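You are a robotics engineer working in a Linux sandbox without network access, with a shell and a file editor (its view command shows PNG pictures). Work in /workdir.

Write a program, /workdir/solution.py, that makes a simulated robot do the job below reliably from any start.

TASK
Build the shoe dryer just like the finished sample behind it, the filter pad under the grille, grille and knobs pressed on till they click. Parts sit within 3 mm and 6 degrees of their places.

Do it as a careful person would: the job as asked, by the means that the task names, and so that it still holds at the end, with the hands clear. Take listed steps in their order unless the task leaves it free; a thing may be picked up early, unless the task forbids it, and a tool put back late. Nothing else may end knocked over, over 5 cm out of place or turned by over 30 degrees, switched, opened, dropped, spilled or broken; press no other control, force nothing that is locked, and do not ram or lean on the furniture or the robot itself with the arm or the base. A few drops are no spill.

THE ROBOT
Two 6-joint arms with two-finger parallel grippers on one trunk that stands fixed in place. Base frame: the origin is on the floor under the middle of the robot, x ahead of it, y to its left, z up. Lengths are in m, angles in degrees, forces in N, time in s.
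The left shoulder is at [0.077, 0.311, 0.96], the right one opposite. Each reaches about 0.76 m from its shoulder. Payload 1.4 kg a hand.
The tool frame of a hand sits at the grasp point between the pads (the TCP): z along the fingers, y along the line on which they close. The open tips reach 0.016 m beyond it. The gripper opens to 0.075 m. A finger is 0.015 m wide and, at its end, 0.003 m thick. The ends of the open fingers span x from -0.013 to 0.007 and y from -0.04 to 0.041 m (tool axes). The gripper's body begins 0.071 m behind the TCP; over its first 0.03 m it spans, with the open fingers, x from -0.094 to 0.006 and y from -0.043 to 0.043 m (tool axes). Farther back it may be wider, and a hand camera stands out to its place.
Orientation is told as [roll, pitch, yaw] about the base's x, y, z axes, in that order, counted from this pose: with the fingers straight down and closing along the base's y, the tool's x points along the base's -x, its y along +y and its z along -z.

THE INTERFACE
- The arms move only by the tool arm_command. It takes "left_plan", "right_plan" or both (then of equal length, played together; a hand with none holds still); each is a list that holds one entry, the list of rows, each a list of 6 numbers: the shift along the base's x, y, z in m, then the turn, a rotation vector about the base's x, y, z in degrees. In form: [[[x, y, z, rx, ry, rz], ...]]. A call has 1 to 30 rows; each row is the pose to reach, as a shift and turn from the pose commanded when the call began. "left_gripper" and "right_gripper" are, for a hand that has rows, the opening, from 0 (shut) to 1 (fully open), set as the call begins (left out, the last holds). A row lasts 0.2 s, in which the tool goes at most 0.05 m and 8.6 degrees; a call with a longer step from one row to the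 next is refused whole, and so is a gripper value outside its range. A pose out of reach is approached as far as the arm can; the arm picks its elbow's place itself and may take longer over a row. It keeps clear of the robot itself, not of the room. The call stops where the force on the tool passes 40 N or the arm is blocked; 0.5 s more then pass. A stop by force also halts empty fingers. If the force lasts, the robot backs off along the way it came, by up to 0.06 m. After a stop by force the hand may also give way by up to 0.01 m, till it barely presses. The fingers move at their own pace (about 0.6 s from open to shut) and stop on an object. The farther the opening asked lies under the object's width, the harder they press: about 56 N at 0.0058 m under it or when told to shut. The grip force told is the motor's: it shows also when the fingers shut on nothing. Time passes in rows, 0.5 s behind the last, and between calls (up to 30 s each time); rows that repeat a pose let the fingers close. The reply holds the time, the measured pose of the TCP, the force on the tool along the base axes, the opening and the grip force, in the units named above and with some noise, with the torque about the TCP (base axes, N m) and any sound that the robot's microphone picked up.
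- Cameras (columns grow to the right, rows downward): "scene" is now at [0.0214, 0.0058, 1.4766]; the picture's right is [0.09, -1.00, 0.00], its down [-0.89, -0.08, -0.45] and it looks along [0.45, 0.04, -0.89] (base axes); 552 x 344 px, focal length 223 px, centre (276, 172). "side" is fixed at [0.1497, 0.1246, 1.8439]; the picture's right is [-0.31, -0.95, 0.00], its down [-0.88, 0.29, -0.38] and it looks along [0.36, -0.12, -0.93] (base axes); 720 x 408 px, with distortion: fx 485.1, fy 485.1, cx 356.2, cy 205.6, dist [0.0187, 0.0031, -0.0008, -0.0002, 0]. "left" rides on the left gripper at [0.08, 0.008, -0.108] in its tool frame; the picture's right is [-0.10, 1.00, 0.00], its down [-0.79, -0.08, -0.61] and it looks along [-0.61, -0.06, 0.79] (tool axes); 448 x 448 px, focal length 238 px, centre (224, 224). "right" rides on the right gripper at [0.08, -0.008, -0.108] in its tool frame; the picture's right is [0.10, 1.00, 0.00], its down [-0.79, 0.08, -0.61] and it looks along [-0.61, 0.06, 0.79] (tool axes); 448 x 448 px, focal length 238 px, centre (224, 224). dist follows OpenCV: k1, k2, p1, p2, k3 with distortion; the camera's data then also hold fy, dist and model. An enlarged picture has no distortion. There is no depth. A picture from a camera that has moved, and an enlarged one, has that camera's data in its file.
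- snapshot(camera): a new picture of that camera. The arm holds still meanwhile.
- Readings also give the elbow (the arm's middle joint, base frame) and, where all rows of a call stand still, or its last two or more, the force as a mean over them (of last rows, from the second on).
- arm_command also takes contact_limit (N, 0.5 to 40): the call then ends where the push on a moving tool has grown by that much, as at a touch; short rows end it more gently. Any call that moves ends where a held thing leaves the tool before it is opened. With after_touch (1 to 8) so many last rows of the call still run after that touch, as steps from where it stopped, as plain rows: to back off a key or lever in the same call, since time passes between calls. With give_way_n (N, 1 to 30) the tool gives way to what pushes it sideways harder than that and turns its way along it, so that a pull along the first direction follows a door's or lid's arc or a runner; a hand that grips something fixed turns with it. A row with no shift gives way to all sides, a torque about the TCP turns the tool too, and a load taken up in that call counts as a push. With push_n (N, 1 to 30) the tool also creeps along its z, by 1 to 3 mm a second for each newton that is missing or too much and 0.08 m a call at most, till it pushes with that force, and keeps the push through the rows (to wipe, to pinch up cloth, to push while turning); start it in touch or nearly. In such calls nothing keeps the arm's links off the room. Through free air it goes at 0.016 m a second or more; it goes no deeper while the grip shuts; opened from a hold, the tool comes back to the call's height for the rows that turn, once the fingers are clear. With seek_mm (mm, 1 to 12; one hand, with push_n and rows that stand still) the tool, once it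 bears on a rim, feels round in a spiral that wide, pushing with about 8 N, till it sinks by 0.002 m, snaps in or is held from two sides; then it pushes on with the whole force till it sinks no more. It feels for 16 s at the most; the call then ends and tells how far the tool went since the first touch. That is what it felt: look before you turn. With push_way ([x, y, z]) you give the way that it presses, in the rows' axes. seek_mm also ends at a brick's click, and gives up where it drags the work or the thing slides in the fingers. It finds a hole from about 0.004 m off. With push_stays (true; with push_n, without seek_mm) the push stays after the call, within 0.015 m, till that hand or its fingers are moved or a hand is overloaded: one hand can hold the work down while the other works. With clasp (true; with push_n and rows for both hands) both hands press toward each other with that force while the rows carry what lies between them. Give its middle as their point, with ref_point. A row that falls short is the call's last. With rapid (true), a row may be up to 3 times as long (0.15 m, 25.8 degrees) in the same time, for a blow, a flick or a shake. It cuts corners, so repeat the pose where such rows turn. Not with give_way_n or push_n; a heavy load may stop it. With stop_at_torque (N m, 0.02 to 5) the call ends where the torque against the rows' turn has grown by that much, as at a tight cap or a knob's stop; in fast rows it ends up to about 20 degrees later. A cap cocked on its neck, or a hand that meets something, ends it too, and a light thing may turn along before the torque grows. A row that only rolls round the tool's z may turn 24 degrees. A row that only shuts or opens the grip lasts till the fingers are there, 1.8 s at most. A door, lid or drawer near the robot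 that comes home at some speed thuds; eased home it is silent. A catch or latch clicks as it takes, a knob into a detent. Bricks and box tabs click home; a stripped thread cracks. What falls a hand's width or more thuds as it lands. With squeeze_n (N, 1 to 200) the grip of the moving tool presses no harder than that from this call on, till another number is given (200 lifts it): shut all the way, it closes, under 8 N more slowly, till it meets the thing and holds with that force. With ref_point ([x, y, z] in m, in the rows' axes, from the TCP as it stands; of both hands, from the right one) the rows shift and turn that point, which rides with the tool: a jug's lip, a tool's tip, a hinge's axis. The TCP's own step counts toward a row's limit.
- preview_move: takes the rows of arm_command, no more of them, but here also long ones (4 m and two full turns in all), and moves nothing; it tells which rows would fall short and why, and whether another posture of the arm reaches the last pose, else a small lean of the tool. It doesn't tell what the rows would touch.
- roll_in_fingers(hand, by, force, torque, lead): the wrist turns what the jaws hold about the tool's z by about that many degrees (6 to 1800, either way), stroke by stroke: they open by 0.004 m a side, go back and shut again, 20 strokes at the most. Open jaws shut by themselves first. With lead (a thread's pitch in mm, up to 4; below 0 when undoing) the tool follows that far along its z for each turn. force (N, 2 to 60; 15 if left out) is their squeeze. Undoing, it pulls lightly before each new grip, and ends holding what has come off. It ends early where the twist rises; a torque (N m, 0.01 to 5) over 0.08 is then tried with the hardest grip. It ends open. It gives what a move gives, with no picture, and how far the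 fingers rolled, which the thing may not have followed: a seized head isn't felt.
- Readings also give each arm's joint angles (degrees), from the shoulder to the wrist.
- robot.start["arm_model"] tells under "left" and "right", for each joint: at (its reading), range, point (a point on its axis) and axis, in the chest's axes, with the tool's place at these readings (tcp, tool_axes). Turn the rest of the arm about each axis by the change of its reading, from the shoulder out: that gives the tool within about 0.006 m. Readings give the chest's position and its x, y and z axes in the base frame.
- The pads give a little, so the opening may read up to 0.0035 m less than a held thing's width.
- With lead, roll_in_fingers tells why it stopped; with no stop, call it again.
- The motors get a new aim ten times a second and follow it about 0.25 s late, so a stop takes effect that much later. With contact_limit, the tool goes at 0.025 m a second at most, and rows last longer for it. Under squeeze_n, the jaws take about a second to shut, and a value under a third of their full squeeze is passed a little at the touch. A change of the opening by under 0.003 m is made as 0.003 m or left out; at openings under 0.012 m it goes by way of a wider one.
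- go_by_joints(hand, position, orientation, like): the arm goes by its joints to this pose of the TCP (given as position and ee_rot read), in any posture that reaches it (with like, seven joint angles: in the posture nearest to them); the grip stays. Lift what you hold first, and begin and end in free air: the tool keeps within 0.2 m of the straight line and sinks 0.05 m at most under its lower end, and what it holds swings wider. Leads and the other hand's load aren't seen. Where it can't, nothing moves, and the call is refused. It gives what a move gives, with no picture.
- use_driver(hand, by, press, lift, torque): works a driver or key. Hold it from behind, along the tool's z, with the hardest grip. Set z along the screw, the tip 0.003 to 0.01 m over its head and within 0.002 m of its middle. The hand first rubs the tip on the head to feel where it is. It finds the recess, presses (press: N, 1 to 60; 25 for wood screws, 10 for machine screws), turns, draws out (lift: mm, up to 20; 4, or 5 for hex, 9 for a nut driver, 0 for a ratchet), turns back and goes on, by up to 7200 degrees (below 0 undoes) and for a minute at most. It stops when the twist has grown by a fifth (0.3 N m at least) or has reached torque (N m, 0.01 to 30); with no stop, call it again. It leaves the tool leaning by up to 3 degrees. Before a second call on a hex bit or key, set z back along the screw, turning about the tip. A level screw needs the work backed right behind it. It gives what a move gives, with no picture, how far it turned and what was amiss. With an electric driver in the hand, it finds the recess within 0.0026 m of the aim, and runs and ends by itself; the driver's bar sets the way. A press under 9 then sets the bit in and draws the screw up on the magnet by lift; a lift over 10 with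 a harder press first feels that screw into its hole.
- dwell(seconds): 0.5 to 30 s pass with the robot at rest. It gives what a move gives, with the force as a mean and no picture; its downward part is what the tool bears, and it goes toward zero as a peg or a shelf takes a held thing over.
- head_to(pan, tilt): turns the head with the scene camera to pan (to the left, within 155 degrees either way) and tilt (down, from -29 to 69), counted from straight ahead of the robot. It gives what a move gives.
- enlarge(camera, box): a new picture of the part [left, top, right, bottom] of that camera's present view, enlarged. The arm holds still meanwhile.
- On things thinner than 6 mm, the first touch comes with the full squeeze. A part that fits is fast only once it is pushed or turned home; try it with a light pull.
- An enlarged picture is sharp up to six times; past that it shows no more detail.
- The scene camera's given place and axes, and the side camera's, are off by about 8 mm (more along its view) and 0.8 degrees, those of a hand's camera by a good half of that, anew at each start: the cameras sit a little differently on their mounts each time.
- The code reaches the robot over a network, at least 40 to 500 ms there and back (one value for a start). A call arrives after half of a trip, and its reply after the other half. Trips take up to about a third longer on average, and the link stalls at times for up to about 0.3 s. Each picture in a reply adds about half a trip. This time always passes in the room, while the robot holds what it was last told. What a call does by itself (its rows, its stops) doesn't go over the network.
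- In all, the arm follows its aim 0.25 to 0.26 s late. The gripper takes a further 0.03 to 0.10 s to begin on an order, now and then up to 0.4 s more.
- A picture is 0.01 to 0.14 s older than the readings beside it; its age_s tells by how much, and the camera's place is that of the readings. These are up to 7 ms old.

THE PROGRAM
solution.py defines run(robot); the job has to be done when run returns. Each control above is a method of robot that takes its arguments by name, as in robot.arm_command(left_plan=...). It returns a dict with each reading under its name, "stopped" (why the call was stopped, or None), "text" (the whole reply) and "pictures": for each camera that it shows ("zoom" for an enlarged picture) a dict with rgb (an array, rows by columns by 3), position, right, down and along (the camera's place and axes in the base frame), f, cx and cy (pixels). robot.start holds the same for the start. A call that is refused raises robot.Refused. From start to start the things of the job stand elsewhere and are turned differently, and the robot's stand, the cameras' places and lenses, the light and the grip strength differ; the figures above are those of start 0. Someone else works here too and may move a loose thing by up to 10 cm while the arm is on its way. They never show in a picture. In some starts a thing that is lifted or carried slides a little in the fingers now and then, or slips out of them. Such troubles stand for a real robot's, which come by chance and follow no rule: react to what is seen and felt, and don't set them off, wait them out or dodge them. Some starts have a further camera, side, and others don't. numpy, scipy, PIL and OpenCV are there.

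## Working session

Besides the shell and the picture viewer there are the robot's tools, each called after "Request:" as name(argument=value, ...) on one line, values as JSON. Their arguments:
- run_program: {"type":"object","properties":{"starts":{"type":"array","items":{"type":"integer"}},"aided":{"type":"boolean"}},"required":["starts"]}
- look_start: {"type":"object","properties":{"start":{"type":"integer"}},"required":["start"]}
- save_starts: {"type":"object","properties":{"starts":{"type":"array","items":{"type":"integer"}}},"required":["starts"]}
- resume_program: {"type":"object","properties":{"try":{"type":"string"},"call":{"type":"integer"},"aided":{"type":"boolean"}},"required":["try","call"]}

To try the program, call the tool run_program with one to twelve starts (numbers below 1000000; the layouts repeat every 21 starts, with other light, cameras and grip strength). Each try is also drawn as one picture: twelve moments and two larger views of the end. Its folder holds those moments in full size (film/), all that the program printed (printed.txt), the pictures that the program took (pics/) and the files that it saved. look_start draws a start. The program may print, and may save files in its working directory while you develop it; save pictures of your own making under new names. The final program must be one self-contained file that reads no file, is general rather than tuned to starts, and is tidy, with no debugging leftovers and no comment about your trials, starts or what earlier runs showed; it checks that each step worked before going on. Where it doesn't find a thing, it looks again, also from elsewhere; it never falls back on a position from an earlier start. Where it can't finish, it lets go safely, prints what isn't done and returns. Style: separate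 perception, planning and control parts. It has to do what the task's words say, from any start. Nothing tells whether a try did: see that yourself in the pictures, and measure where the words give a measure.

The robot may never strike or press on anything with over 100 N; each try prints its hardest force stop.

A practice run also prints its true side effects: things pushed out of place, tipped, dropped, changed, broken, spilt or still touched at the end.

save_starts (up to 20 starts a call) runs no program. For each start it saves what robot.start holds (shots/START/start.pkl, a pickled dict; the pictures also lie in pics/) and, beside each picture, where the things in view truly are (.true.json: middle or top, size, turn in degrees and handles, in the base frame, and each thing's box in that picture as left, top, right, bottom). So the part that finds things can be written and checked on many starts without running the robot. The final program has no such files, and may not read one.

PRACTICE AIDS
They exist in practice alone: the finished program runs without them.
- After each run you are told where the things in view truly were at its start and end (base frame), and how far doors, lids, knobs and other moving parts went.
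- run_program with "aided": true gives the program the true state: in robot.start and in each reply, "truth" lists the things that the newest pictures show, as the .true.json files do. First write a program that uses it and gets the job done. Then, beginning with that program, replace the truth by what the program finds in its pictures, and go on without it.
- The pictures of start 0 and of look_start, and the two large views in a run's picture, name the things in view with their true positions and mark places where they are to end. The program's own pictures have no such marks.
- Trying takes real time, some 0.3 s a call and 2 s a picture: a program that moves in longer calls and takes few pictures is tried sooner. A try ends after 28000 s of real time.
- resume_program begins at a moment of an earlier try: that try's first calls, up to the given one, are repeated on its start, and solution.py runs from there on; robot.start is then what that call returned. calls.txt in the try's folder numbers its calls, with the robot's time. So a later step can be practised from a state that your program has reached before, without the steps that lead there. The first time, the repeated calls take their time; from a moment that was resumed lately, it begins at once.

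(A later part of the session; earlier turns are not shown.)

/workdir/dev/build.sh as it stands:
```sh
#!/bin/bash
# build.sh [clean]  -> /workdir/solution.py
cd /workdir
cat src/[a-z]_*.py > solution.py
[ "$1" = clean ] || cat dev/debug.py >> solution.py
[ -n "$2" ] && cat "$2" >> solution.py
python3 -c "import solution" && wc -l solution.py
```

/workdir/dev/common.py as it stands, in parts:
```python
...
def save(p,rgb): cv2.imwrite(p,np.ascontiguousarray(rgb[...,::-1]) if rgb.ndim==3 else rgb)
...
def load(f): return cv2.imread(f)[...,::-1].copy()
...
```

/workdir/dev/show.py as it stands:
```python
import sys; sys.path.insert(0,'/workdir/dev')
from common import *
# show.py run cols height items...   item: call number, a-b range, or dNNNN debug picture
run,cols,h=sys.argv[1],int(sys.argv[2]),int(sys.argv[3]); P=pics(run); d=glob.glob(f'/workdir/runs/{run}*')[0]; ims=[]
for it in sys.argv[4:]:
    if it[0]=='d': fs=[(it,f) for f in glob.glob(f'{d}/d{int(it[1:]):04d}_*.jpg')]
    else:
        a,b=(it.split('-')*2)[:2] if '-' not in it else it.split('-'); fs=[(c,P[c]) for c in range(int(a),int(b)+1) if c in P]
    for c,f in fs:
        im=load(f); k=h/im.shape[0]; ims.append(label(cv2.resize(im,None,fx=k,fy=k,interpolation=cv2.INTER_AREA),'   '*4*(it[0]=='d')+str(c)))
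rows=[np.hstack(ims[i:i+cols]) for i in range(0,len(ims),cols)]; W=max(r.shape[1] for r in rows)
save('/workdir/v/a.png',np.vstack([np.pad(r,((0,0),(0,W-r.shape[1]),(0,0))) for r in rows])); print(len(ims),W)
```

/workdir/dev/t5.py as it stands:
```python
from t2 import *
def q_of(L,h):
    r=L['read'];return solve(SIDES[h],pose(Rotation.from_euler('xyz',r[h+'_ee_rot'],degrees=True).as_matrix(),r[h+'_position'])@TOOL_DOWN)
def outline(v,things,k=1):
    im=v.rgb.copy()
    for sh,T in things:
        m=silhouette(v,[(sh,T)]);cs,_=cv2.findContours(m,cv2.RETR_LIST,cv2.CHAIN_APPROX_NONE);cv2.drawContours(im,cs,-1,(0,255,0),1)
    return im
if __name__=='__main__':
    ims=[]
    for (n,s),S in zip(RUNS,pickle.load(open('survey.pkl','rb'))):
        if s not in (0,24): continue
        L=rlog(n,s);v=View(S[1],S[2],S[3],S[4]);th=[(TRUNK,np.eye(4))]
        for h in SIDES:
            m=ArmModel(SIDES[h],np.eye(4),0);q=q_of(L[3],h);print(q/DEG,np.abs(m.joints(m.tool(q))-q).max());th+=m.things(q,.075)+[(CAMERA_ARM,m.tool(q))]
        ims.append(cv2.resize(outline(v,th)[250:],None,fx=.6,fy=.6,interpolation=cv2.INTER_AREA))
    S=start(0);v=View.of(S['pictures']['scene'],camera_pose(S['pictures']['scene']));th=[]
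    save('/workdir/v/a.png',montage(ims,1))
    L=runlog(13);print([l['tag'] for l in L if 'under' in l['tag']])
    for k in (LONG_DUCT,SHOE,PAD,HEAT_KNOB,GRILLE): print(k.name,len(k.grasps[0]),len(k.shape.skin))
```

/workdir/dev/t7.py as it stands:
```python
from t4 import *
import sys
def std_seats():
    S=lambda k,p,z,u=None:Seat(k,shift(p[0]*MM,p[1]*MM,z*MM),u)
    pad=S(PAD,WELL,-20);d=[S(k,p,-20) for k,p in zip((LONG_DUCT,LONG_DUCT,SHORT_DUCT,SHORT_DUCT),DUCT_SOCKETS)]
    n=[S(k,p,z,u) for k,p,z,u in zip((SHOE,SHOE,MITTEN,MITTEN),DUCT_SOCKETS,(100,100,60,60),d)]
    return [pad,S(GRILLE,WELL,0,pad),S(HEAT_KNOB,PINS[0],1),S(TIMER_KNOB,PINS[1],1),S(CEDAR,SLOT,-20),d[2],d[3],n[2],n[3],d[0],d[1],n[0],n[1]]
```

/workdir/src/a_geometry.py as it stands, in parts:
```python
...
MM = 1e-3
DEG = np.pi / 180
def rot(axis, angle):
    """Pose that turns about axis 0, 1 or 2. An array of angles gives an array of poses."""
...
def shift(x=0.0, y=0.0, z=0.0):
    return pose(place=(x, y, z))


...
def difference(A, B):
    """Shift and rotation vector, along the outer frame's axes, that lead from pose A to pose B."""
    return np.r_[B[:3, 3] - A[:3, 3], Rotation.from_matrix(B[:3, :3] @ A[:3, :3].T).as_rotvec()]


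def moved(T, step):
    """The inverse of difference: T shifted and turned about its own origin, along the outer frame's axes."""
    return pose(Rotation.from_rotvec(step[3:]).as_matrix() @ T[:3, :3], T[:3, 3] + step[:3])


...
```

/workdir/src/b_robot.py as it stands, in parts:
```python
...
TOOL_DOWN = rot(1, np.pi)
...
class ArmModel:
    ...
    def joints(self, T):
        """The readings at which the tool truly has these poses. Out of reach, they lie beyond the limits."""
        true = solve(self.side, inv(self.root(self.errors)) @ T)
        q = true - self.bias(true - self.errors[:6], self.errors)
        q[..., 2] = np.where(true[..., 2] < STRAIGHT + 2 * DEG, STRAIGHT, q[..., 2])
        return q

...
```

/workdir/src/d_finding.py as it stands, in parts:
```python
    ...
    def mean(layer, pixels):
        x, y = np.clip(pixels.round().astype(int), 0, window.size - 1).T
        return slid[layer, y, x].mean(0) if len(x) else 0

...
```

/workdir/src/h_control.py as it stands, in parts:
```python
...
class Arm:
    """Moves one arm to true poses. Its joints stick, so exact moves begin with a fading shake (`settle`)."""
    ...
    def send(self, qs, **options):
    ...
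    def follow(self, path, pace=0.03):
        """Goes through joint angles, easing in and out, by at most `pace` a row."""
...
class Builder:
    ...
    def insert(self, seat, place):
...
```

View /workdir/v/a.png

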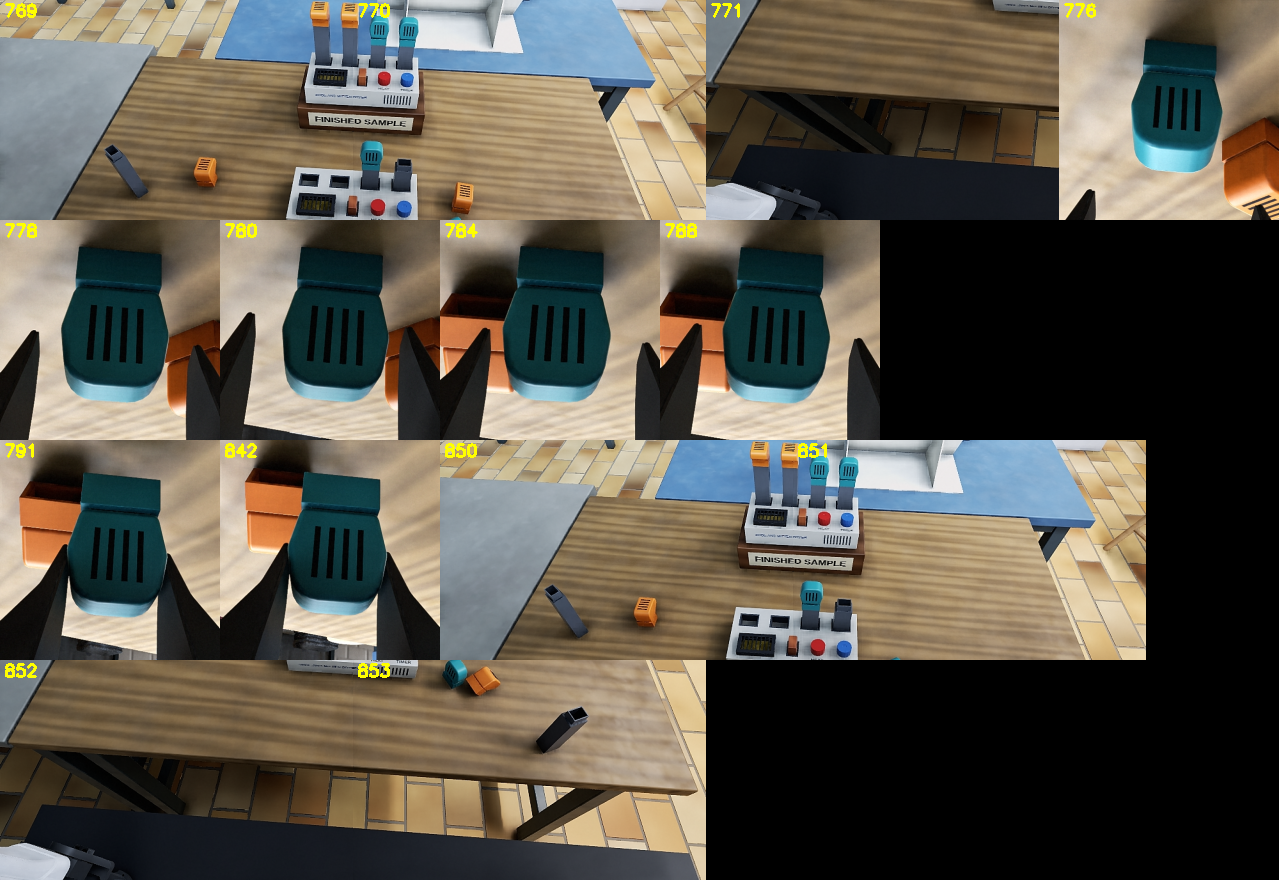

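```bash
cd /workdir && cat > dev/x1.py <<'E'


def run(robot):
    np.set_printoptions(precision=2, suppress=True, linewidth=200)
    b = Builder(robot); rng = np.random.default_rng(0); log = []
    for hand, P, yaw, tilt in (("right", (.54, -.06, .93), 30, 30), ("left", (.55, -.02, .95), -40, 50), ("right", (.36, -.2, .93), 0, 0)):
        arm = b.arms[hand]; m = arm.model; home = arm.q
        T0 = shift(*P) @ rot(2, yaw * DEG) @ rot(1, -tilt * DEG) @ TOOL_DOWN
        arm.follow([m.joints(shift(z=.06) @ T0), m.joints(T0)])
        def line(a, c, n): return [m.joints(moved(a, difference(a, c) * k / n)) for k in range(1, n + 1)]
        print(hand, m.joints(T0) / DEG, 'dq per 20mm', (m.joints(T0) - m.joints(shift(z=.02) @ T0)) / DEG)
        for name in ('shake', 'plain18', 'pre1.2', 'pre1.2slow', 'pre2'):
            E = []
            for k in range(6):
                T = shift(*rng.uniform(-.002, .002, 3)) @ T0; U = shift(z=.018) @ T; q, u = m.joints(T), m.joints(U); sg = np.sign(q - u)
                if name == 'shake': rows = [u] * 2 + list(u + Arm.SHAKE) + line(U, T, 4) + [q]
                if name == 'plain18': rows = [u] * 3 + line(U, T, 4) + [q]
                if name.startswith('pre'):
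                    a = (2 if name == 'pre2' else 1.2) * DEG * np.array([.6, 1, 1, 1.1, 1.1, 1.1]); s = q - sg * np.maximum(abs(q - u), a); n = 8 if 'slow' in name else 4
                    rows = [(s + arm.q) / 2, s, s, s] + [s + (q - s) * j / n for j in range(1, n + 1)] + [q]
                arm.send(np.array(rows)); e1 = b.link.joints(hand) - q; d1 = difference(T, arm.tool)
                if k >= 4:
                    arm.send(np.array([q] * 3)); d2 = difference(T, arm.tool)
                    D = shift(z=-.02) @ T; arm.send(np.array(line(T, D, 5) + [m.joints(D)])); d3 = difference(D, arm.tool)
                    arm.send(np.array([q] * 2))
                E.append(np.r_[e1 / DEG, d1[:3] / MM])
            E = np.array(E); print(' ', name, 'mean', E.mean(0), 'sd', E.std(0), 'creep', (d2 - d1)[:3] / MM, 'descent', (d3 - d2)[:3] / MM)
        arm.follow([m.joints(shift(z=.06) @ T0), home])
E
dev/build.sh clean dev/x1.py
```

```text
2067 solution.py
```

Request:
run_program(starts=[0,21], aided=true)

```text
start 0: the program ran to its end; ended at 443 s after 186 calls; force stops 0; side effects: none; picture: runs/017_start0/film.png
truly, at the start (base frame, m): long duct middle [0.531, 0.485, 0.807], turned 52.0 degrees; long duct middle [0.343, -0.328, 0.807], turned -67.0 degrees; short duct middle [0.517, 0.231, 0.787], turned -39.0 degrees; short duct middle [0.558, -0.366, 0.787], turned 82.0 degrees; shoe nozzle middle [0.549, -0.191, 0.763], turned 82.0 degrees; shoe nozzle middle [0.576, 0.348, 0.763], turned 89.0 degrees; mitten nozzle middle [0.627, 0.24, 0.769], turned 59.0 degrees; mitten nozzle middle [0.472, -0.196, 0.769], turned 73.0 degrees; filter pad middle [0.395, -0.033, 0.749], turned -42.0 degrees; cedar block middle [0.61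, -0.271, 0.762], turned 17.0 degrees; filter grille middle [0.384, 0.065, 0.746], turned -172.0 degrees; heat knob middle [0.375, 0.139, 0.749], turned -58.0 degrees; timer knob middle [0.339, -0.163, 0.749], turned -98.0 degrees
truly, at the end (base frame, m): long duct middle [0.531, 0.485, 0.807], turned 52.0 degrees; long duct middle [0.343, -0.328, 0.807], turned -67.0 degrees; short duct middle [0.517, 0.231, 0.787], turned -39.0 degrees; short duct middle [0.558, -0.366, 0.787], turned 82.0 degrees; shoe nozzle middle [0.549, -0.191, 0.763], turned 82.0 degrees; shoe nozzle middle [0.576, 0.348, 0.763], turned 89.0 degrees; mitten nozzle middle [0.627, 0.24, 0.769], turned 59.0 degrees; mitten nozzle middle [0.472, -0.196, 0.769], turned 73.0 degrees; filter pad middle [0.395, -0.033, 0.749], turned -42.0 degrees; cedar block middle [0.61, -0.271, 0.762], turned 17.0 degrees; filter grille middle [0.384, 0.065, 0.746], turned -172.0 degrees; heat knob middle [0.375, 0.139, 0.749], turned -58.0 degrees; timer knob middle [0.339, -0.163, 0.749], turned -98.0 degrees
n [ 0.09  0.26 -0.49  0.4  -0.15  0.06 -0.12  0.5  -0.11] sd [0.04 0.1  0.14 0.12 0.04 0.06 0.29 0.25 1.26] creep [-0.1  0.  -0. ] descent [-0.6 -0.5 -0.5]
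  pre1.2 mean [ 0.01  0.45 -0.38  0.4  -0.01 -0.05 -0.38 -0.11 -2.36] sd [0.08 0.07 0.19 0.16 0.07 0.13 0.44 0.55 0.56] creep [0. 0. 0.] descent [-0.3  0.6  2.4]
  pre1.2slow mean [ 0.03  0.57 -0.89  0.82 -0.   -0.   -0.3   0.2  -1.14] sd [0.08 0.08 0.31 0.24 0.08 0.13 0.54 0.53 1.11] creep [ 0.   0.  -0.1] descent [-0.1  0.3  0.7]
  pre2 mean [ 0.04  0.53 -0.39  0.38  0.   -0.01 -0.42  0.17 -3.07] sd [0.06 0.23 0.54 0.42 0.06 0.11 0.52 0.44 0.74] creep [0.  0.1 0. ] descent [0.5 0.2 2.8]
left [-31.76  37.37 -16.47  19.39  -6.31   5.32] dq per 20mm [ 0.    0.45  3.83 -4.28  0.    0.  ]
  shake mean [ 0.01 -0.3  -0.31  0.39  0.04 -0.03  0.05  0.17  4.09] sd [0.1  0.07 0.2  0.13 0.09 0.07 0.23 0.82 0.5 ] creep [-0.1  0.  -0.1] descent [ 0.  -0.7  0.4]
  plain18 mean [-0.02 -0.26 -0.21  0.34  0.04 -0.08 -0.37 -0.01  3.06] sd [0.05 0.08 0.1  0.1  0.05 0.03 0.27 0.37 0.9 ] creep [-0.1 -0.  -0.1] descent [0.5 0.1 2.2]
  pre1.2 mean [-0.06 -0.34 -0.04  0.18  0.08 -0.   -0.53 -0.09  3.09] sd [0.03 0.1  0.11 0.09 0.04 0.02 0.41 0.18 1.19] creep [-0.2  0.2 -0.1] descent [ 0.6 -0.5  3. ]
  pre1.2slow mean [ 0.02 -0.36 -0.01  0.15 -0.09  0.13 -0.28  0.27  3.27] sd [0.05 0.11 0.15 0.19 0.08 0.06 0.11 0.35 1.37] creep [0. 0. 0.] descent [ 0.6 -0.9  1.7]
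  pre2 mean [-0.11 -0.41 -0.05  0.16  0.18 -0.08 -0.57 -0.41  3.96] sd [0.07 0.08 0.23 0.26 0.13 0.04 0.46 0.44 0.88] creep [-0.1 -0.2  0.3] descent [ 1.  -0.6  1.6]
right [16.21 19.68  2.81 67.51 -0.   16.21] dq per 20mm [ 0.    0.51  3.89 -4.4   0.    0.  ]
  shake mean [ 0.09 -0.26 -0.3   0.34 -0.01  0.01  0.    0.48  2.68] sd [0.07 0.1  0.13 0.1  0.05 0.1  0.23 0.31 0.2 ] creep [ 0.3 -0.2 -0.6] descent [0.3 0.2 0.6]
  plain18 mean [ 0.04  0.02 -0.48  0.53 -0.03 -0.11  0.07  0.09  2.03] sd [0.07 0.11 0.12 0.09 0.04 0.11 0.31 0.48 0.9 ] creep [-0.  -0.1 -0.1] descent [-0.6 -0.1 -0.3]
  pre1.2 mean [-0.03 -0.36 -0.13  0.2   0.04 -0.06 -0.02 -0.1   2.48] sd [0.07 0.15 0.19 0.15 0.05 0.1  0.33 0.35 0.69] creep [0. 0. 0.] descent [-0.2  0.5 -0.4]
  pre1.2slow mean [ 0.05 -0.37 -0.21  0.25  0.01  0.03  0.06  0.34  2.86] sd [0.05 0.05 0.07 0.06 0.02 0.16 0.27 0.34 0.26] creep [ 0.   0.  -0.1] descent [ 0.2  0.4 -0.7]
  pre2 mean [ 0.01 -0.41 -0.    0.14  0.    0.12 -0.35  0.05  2.24] sd [0.06 0.12 0.08 0.1  0.03 0.08 0.25 0.39 0.47] creep [0. 0. 0.] descent [0.9 0.2 1.4]

start 21: the program ran to its end; ended at 404 s after 186 calls; force stops 0; side effects: none; picture: runs/017_start21/film.png
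truly, at the start (base frame, m): long duct middle [0.531, 0.485, 0.807], turned 52.0 degrees; long duct middle [0.343, -0.328, 0.807], turned -67.0 degrees; short duct middle [0.517, 0.231, 0.787], turned -39.0 degrees; short duct middle [0.558, -0.366, 0.787], turned 82.0 degrees; shoe nozzle middle [0.549, -0.191, 0.763], turned 82.0 degrees; shoe nozzle middle [0.576, 0.348, 0.763], turned 89.0 degrees; mitten nozzle middle [0.627, 0.24, 0.769], turned 59.0 degrees; mitten nozzle middle [0.472, -0.196, 0.769], turned 73.0 degrees; filter pad middle [0.395, -0.033, 0.749], turned -42.0 degrees; cedar block middle [0.61, -0.271, 0.762], turned 17.0 degrees; filter grille middle [0.384, 0.065, 0.746], turned -172.0 degrees; heat knob middle [0.375, 0.139, 0.749], turned -58.0 degrees; timer knob middle [0.339, -0.163, 0.749], turned -98.0 degrees
truly, at the end (base frame, m): long duct middle [0.531, 0.485, 0.807], turned 52.0 degrees; long duct middle [0.343, -0.328, 0.807], turned -67.0 degrees; short duct middle [0.517, 0.231, 0.787], turned -39.0 degrees; short duct middle [0.558, -0.366, 0.787], turned 82.0 degrees; shoe nozzle middle [0.549, -0.191, 0.763], turned 82.0 degrees; shoe nozzle middle [0.576, 0.348, 0.763], turned 89.0 degrees; mitten nozzle middle [0.627, 0.24, 0.769], turned 59.0 degrees; mitten nozzle middle [0.472, -0.196, 0.769], turned 73.0 degrees; filter pad middle [0.395, -0.033, 0.749], turned -42.0 degrees; cedar block middle [0.61, -0.271, 0.762], turned 17.0 degrees; filter grille middle [0.384, 0.065, 0.746], turned -172.0 degrees; heat knob middle [0.375, 0.139, 0.749], turned -58.0 degrees; timer knob middle [0.339, -0.163, 0.749], turned -98.0 degrees
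ain18 mean [ 0.09  0.06  0.01  0.12 -0.29  0.13 -0.55 -0.12 -0.76] sd [0.05 0.17 0.44 0.27 0.04 0.07 0.7  0.4  2.5 ] creep [-0.1  0.  -0.1] descent [0.1 0.5 0.2]
  pre1.2 mean [-0.    0.44 -0.3   0.32 -0.11  0.13 -0.25 -0.37 -2.66] sd [0.08 0.17 0.35 0.28 0.08 0.1  0.43 0.68 0.91] creep [ 0.  -0.1 -0.1] descent [1.2 0.1 4.2]
  pre1.2slow mean [ 0.01  0.4  -0.23  0.35 -0.08  0.11 -0.63 -0.37 -2.7 ] sd [0.11 0.18 0.4  0.32 0.11 0.14 0.36 0.83 0.56] creep [0. 0. 0.] descent [-0.5  0.3  1.8]
  pre2 mean [ 0.02  0.61 -0.59  0.54 -0.06  0.11 -0.26 -0.04 -2.87] sd [0.09 0.16 0.27 0.23 0.1  0.11 0.44 0.54 0.75] creep [0. 0. 0.] descent [0.3 0.1 1.1]
left [-31.76  37.37 -16.47  19.39  -6.31   5.32] dq per 20mm [ 0.    0.45  3.83 -4.28  0.    0.  ]
  shake mean [ 0.05 -0.37 -0.12  0.18 -0.1  -0.    0.06  0.25  4.01] sd [0.06 0.13 0.31 0.23 0.08 0.08 0.88 0.38 0.8 ] creep [0. 0. 0.] descent [-0.3 -0.5 -0.3]
  plain18 mean [ 0.01 -0.28 -0.01  0.06 -0.19 -0.14 -0.42 -0.4   2.73] sd [0.05 0.09 0.06 0.04 0.04 0.05 0.16 0.53 1.09] creep [-0.1 -0.   0. ] descent [-0.4 -1.4  2.3]
  pre1.2 mean [-0.04 -0.51  0.08  0.09 -0.09 -0.02 -0.82 -0.29  4.27] sd [0.05 0.12 0.26 0.28 0.06 0.05 0.51 0.4  0.94] creep [ 0.  -0.  -0.1] descent [ 0.5  0.3 -1.4]
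  pre1.2slow mean [-0.   -0.52  0.11  0.01 -0.13  0.07 -0.53 -0.05  4.3 ] sd [0.04 0.16 0.32 0.32 0.07 0.07 0.59 0.23 0.62] creep [-0.1 -0.  -0.3] descent [-0.3 -0.3  1.5]
  pre2 mean [-0.08 -0.57  0.24 -0.1   0.04 -0.05 -0.86 -0.37  4.15] sd [0.05 0.11 0.2  0.19 0.07 0.03 0.52 0.34 0.42] creep [-0.   0.1 -0.1] descent [ 0.7 -0.6  0.3]
right [16.21 19.68  2.81 67.51 -0.   16.21] dq per 20mm [ 0.    0.51  3.89 -4.4   0.    0.  ]
  shake mean [ 0.06 -0.2  -0.42  0.43  0.01  0.01  0.2   0.46  2.88] sd [0.06 0.11 0.12 0.09 0.05 0.05 0.45 0.26 0.57] creep [0. 0. 0.] descent [1. 0. 1.]
  plain18 mean [-0.09 -0.02 -0.36  0.36  0.06 -0.06  0.32 -0.28  1.7 ] sd [0.08 0.16 0.14 0.11 0.02 0.08 0.24 0.52 1.  ] creep [-0.1 -0.1  0. ] descent [0.  0.3 2.8]
  pre1.2 mean [-0.03 -0.41 -0.09  0.13  0.05 -0.03  0.11 -0.    2.58] sd [0.08 0.15 0.31 0.24 0.04 0.15 0.53 0.54 0.72] creep [ 0.   0.  -0.1] descent [-0.   0.2  0.6]
  pre1.2slow mean [ 0.01 -0.43  0.    0.08  0.06 -0.01 -0.2   0.14  2.3 ] sd [0.05 0.12 0.17 0.17 0.03 0.1  0.18 0.3  0.51] creep [0. 0. 0.] descent [ 0.3 -0.2  0.6]
  pre2 mean [ 0.   -0.28 -0.33  0.41  0.04 -0.07 -0.01  0.09  2.99] sd [0.08 0.13 0.19 0.2  0.08 0.03 0.38 0.4  0.87] creep [-0.1 -0.  -0. ] descent [ 0.2 -0.4  0.4]
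```

```bash
cd /workdir && python3 dev/show.py 016 4 330 d1130 d1134 d1138 d1145 d1220 d1222 d1331 d1333 && cp v/a.png v/b.png && python3 dev/show.py 016 1 330 d1150 d1322 && python3 - <<'E'
import sys; sys.path.insert(0,'/workdir/dev')
from common import *
a,b=load('/workdir/v/b.png'),load('/workdir/v/a.png'); b=np.hstack([b[:330],b[330:]]); b=cv2.resize(b,(a.shape[1],int(b.shape[0]*a.shape[1]/b.shape[1])))
save('/workdir/v/a.png',np.vstack([a,b]))
E
```

```text
8 1320
2 860
```

View /workdir/v/a.png

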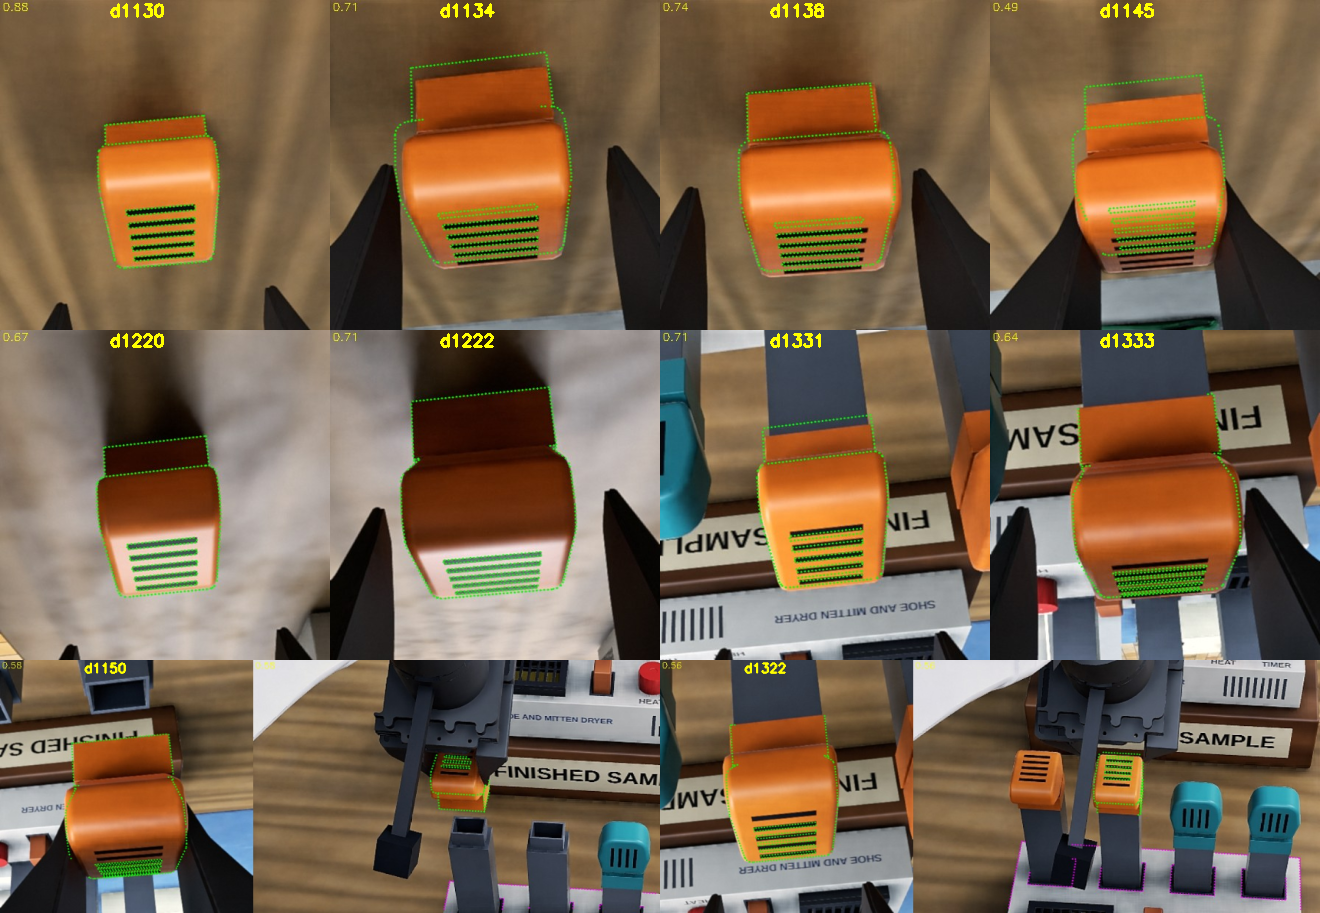

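```bash
cd /workdir && python3 dev/show.py 016 2 260 d94 d99 d179 d185 d486 d995 d150 d391
```

```text
8 1354
```

View /workdir/v/a.png

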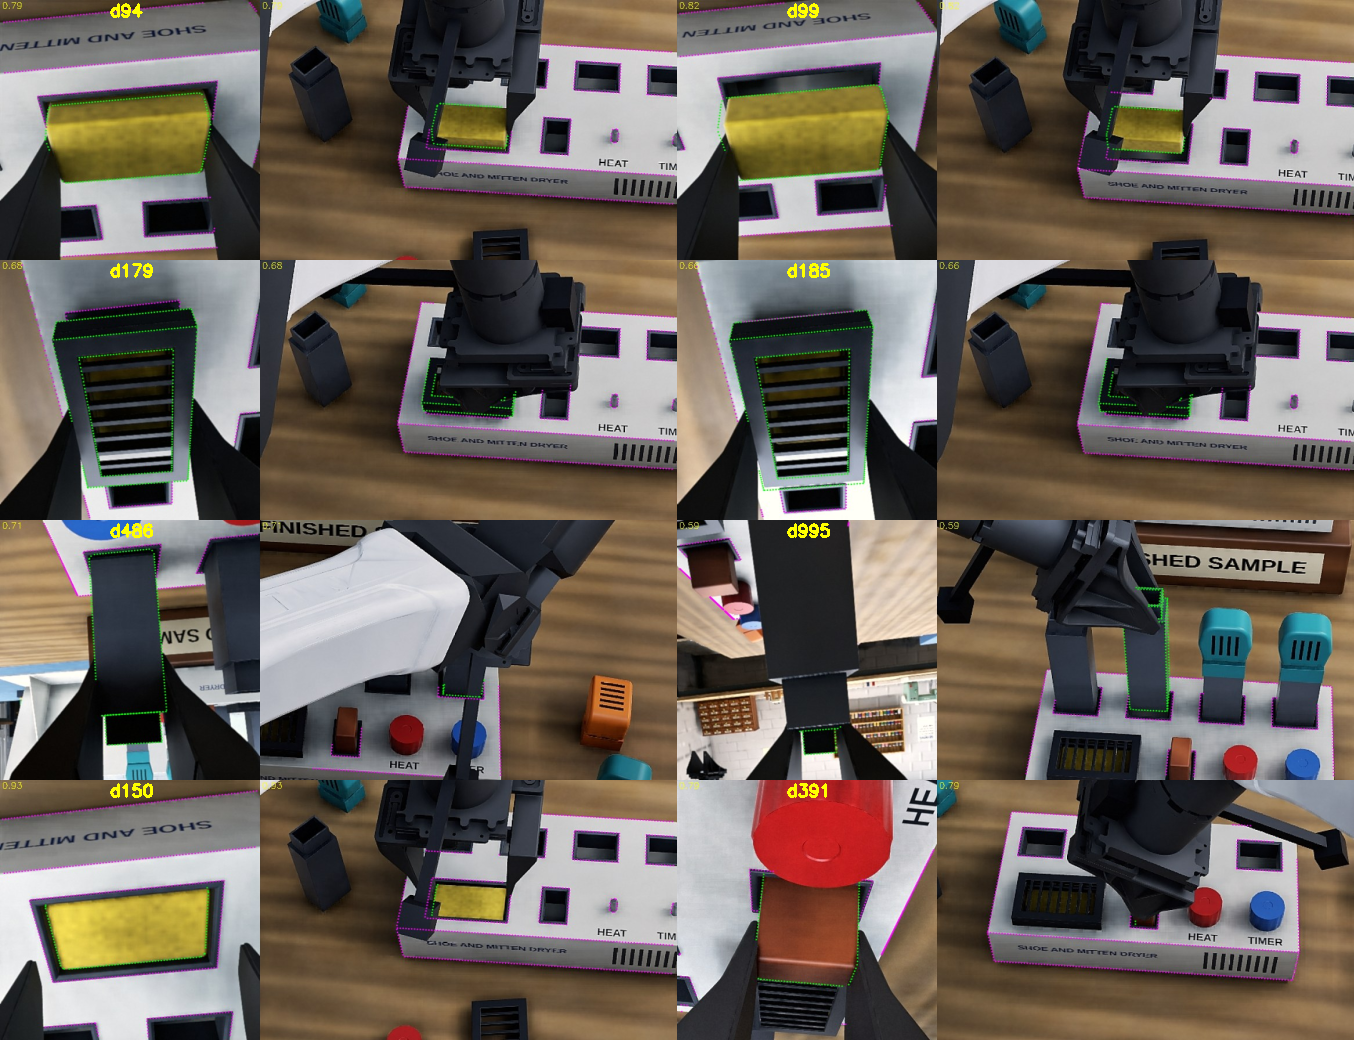

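```bash
cd /workdir && ls runs/016_start0 | grep -v jpg; cat dev/dv.py; cat dev/t8.py; sed -n 1,60p dev/t16.py
```

```text
calls.txt
film
film.png
pics
printed.txt
s0014.pkl
s0853.pkl
solution.py
import sys,glob,pickle,json
from common import *
def load(pattern='[a-z]_*.py',g=None):
    g=g if g is not None else {}
    for f in sorted(glob.glob('/workdir/src/'+pattern)): exec(compile(open(f).read(),f,'exec'),g)
    return g
load(g=globals())
np.set_printoptions(precision=2,suppress=True,linewidth=170)
def draw(v,items,k=1,col=(0,255,0),im=None):
    im=cv2.resize(v.rgb,None,fx=k,fy=k,interpolation=cv2.INTER_CUBIC) if im is None else im
    for sh,T,*o in items:
        for p in edge_points(sh,T,v,o[0] if o else (),gap=3.5,most=4000).pixels: cv2.circle(im,tuple(((p+.5)*k*16-8).astype(int)),10,col,-1,cv2.LINE_AA,4)
    return im
from t7 import *
from t5 import q_of
def robot_things(read):
    th=[(TRUNK,np.eye(4))]
    for h in SIDES:
        m=ArmModel(SIDES[h],np.eye(4),0);q=q_of({'read':read},h);th+=m.things(q,.075)+[(CAMERA_ARM,m.tool(q))]
    return th
if __name__=='__main__':
  for (n,s),S in zip(RUNS,pickle.load(open('survey.pkl','rb'))):
    L=rlog(n,s);v=mosaic(L);t0=time.time();R=robot_things(L[3]['read'])
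    F=find_base(v,R);t1=time.time();print(s,'base',round(F.score,2),difference(S[5],F.T)/spread(1,1),round(t1-t0,1))
    top=v.image[level_mask(v,F.T,240,110,0)>0];w=np.median(top,0);B=S[5];v=View(np.clip(v.rgb*(w.mean()/w),0,255).astype(np.uint8),v.f,v.centre,S[4])
    G=find_sample(v,B,R);seats=read_sample(v,G.T,R);sample=[(PLINTH,G.T),(BASE,G.T)]+[(x.kind.shape,G.T@x.place) for x in seats];print('   ',G.score,end='');t2=time.time()
    print('   sample',(inv(B)@sample[0][1])[:3,3]*1000,all(a.kind is b.kind and np.allclose(a.place,b.place) for a,b in zip(seats,std_seats())),round(t2-t1,1),w)
    known=R+sample+[(BASE,B)]
    X=find_parts(v,[x.kind for x in seats],level_mask(v,B,1200,500,-50,0,0)&~grown(silhouette(v,known),2),[.74],known);print('   ',len(X),round(time.time()-t2,1))
    for x in X:
        e=min((norm(middle_of(x.kind.shape,x.T)-middle_of(x.kind.shape,P))*1000,min(norm(difference(x.T@t,P)[3:]) for t in x.kind.twins)/DEG) for n,P,q in S[6] if n==x.kind.name)
        if x.score<.8 or e[0]>3 or (e[1]>4 and x.kind.turns<3): print('    ',x.kind.name,round(x.score,2),round(x.fit.quality,2),np.round(e,1),x.T[:3,3],round(x.T[2,2],2))
from t7 import *
def scene_of(s):
    B=pickle.load(open('bases.pkl','rb'))[s];seats=std_seats();S=B@shift(0,.29,.068)
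    sc=Scene(B,[(PLINTH,S),(BASE,S)]+[(x.kind.shape,S@x.place) for x in seats],seats)
    seen=[]
    for t in truth(s):
        if t['name'] in KINDS and not any(norm(np.array(t['centre'])-c)<.01 for c in seen):
            seen.append(t['centre']);sc.parts.append(Part(KINDS[t['name']],tpose(t)))
    sc.spots=table_spots(sc)
    return sc,[ArmModel(k,np.eye(4),np.arctan2(B[1,1],B[0,1])) for k in SIDES.values()]
def tl(T): return round(np.degrees(np.arccos(-T[2,2]))*(1 if T[2,0]<=0 else -1))
if __name__=='__main__':
  for s in map(int,sys.argv[1:]):
    sc,M=scene_of(s);t0=time.time();out=[];bad=0
    for n in range(30):
        if not sc.open_seats: break
        m=next_move(sc,M)
        if m is None: out.append('STUCK '+str([x.kind.name for x in sc.open_seats]));break
        mod=M[m.arm];k=m.part.kind
        q=[parked(mod),mod.joints(backed_off(k,m.part.T,m.part.T@m.grasp)),mod.joints(shift(z=LIFT)@m.part.T@m.grasp),mod.joints(shift(z=LIFT+k.entry*bool(m.seat))@m.place@m.grasp),mod.joints(backed_off(k,m.place,m.place@m.grasp))]
        r1=route(mod,q[0],q[1],hand_spheres(m.width+.02),Obstacles.of(sc))
        body=np.vstack([hand_spheres(m.width),np.c_[apply(inv(m.grasp),k.shape.skin),np.zeros(len(k.shape.skin))]])
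        r2=route(mod,q[2],q[3],body,Obstacles.of(sc,[m.part]))
        out.append(f"{k.name.replace('filter ','')[:3]}{'LR'[m.arm]}{'' if m.seat else '*'}{'~' if m.skewed else ''}:{m.cost:.1f}/{tl(m.part.T@m.grasp)}>{tl(m.place@m.grasp)}")
        m.part.T=m.place
        if m.seat: m.seat.part=m.part
        r3=route(mod,q[4],q[0],hand_spheres(m.width+.008),Obstacles.of(sc))
        if any(r is None for r in(r1,r2,r3)): out[-1]+=' NOROUTE'+str([r is None for r in(r1,r2,r3)])
    print(s,len(sc.parts),f'{time.time()-t0:.0f}s',len(out),' '.join(out),flush=True)
```

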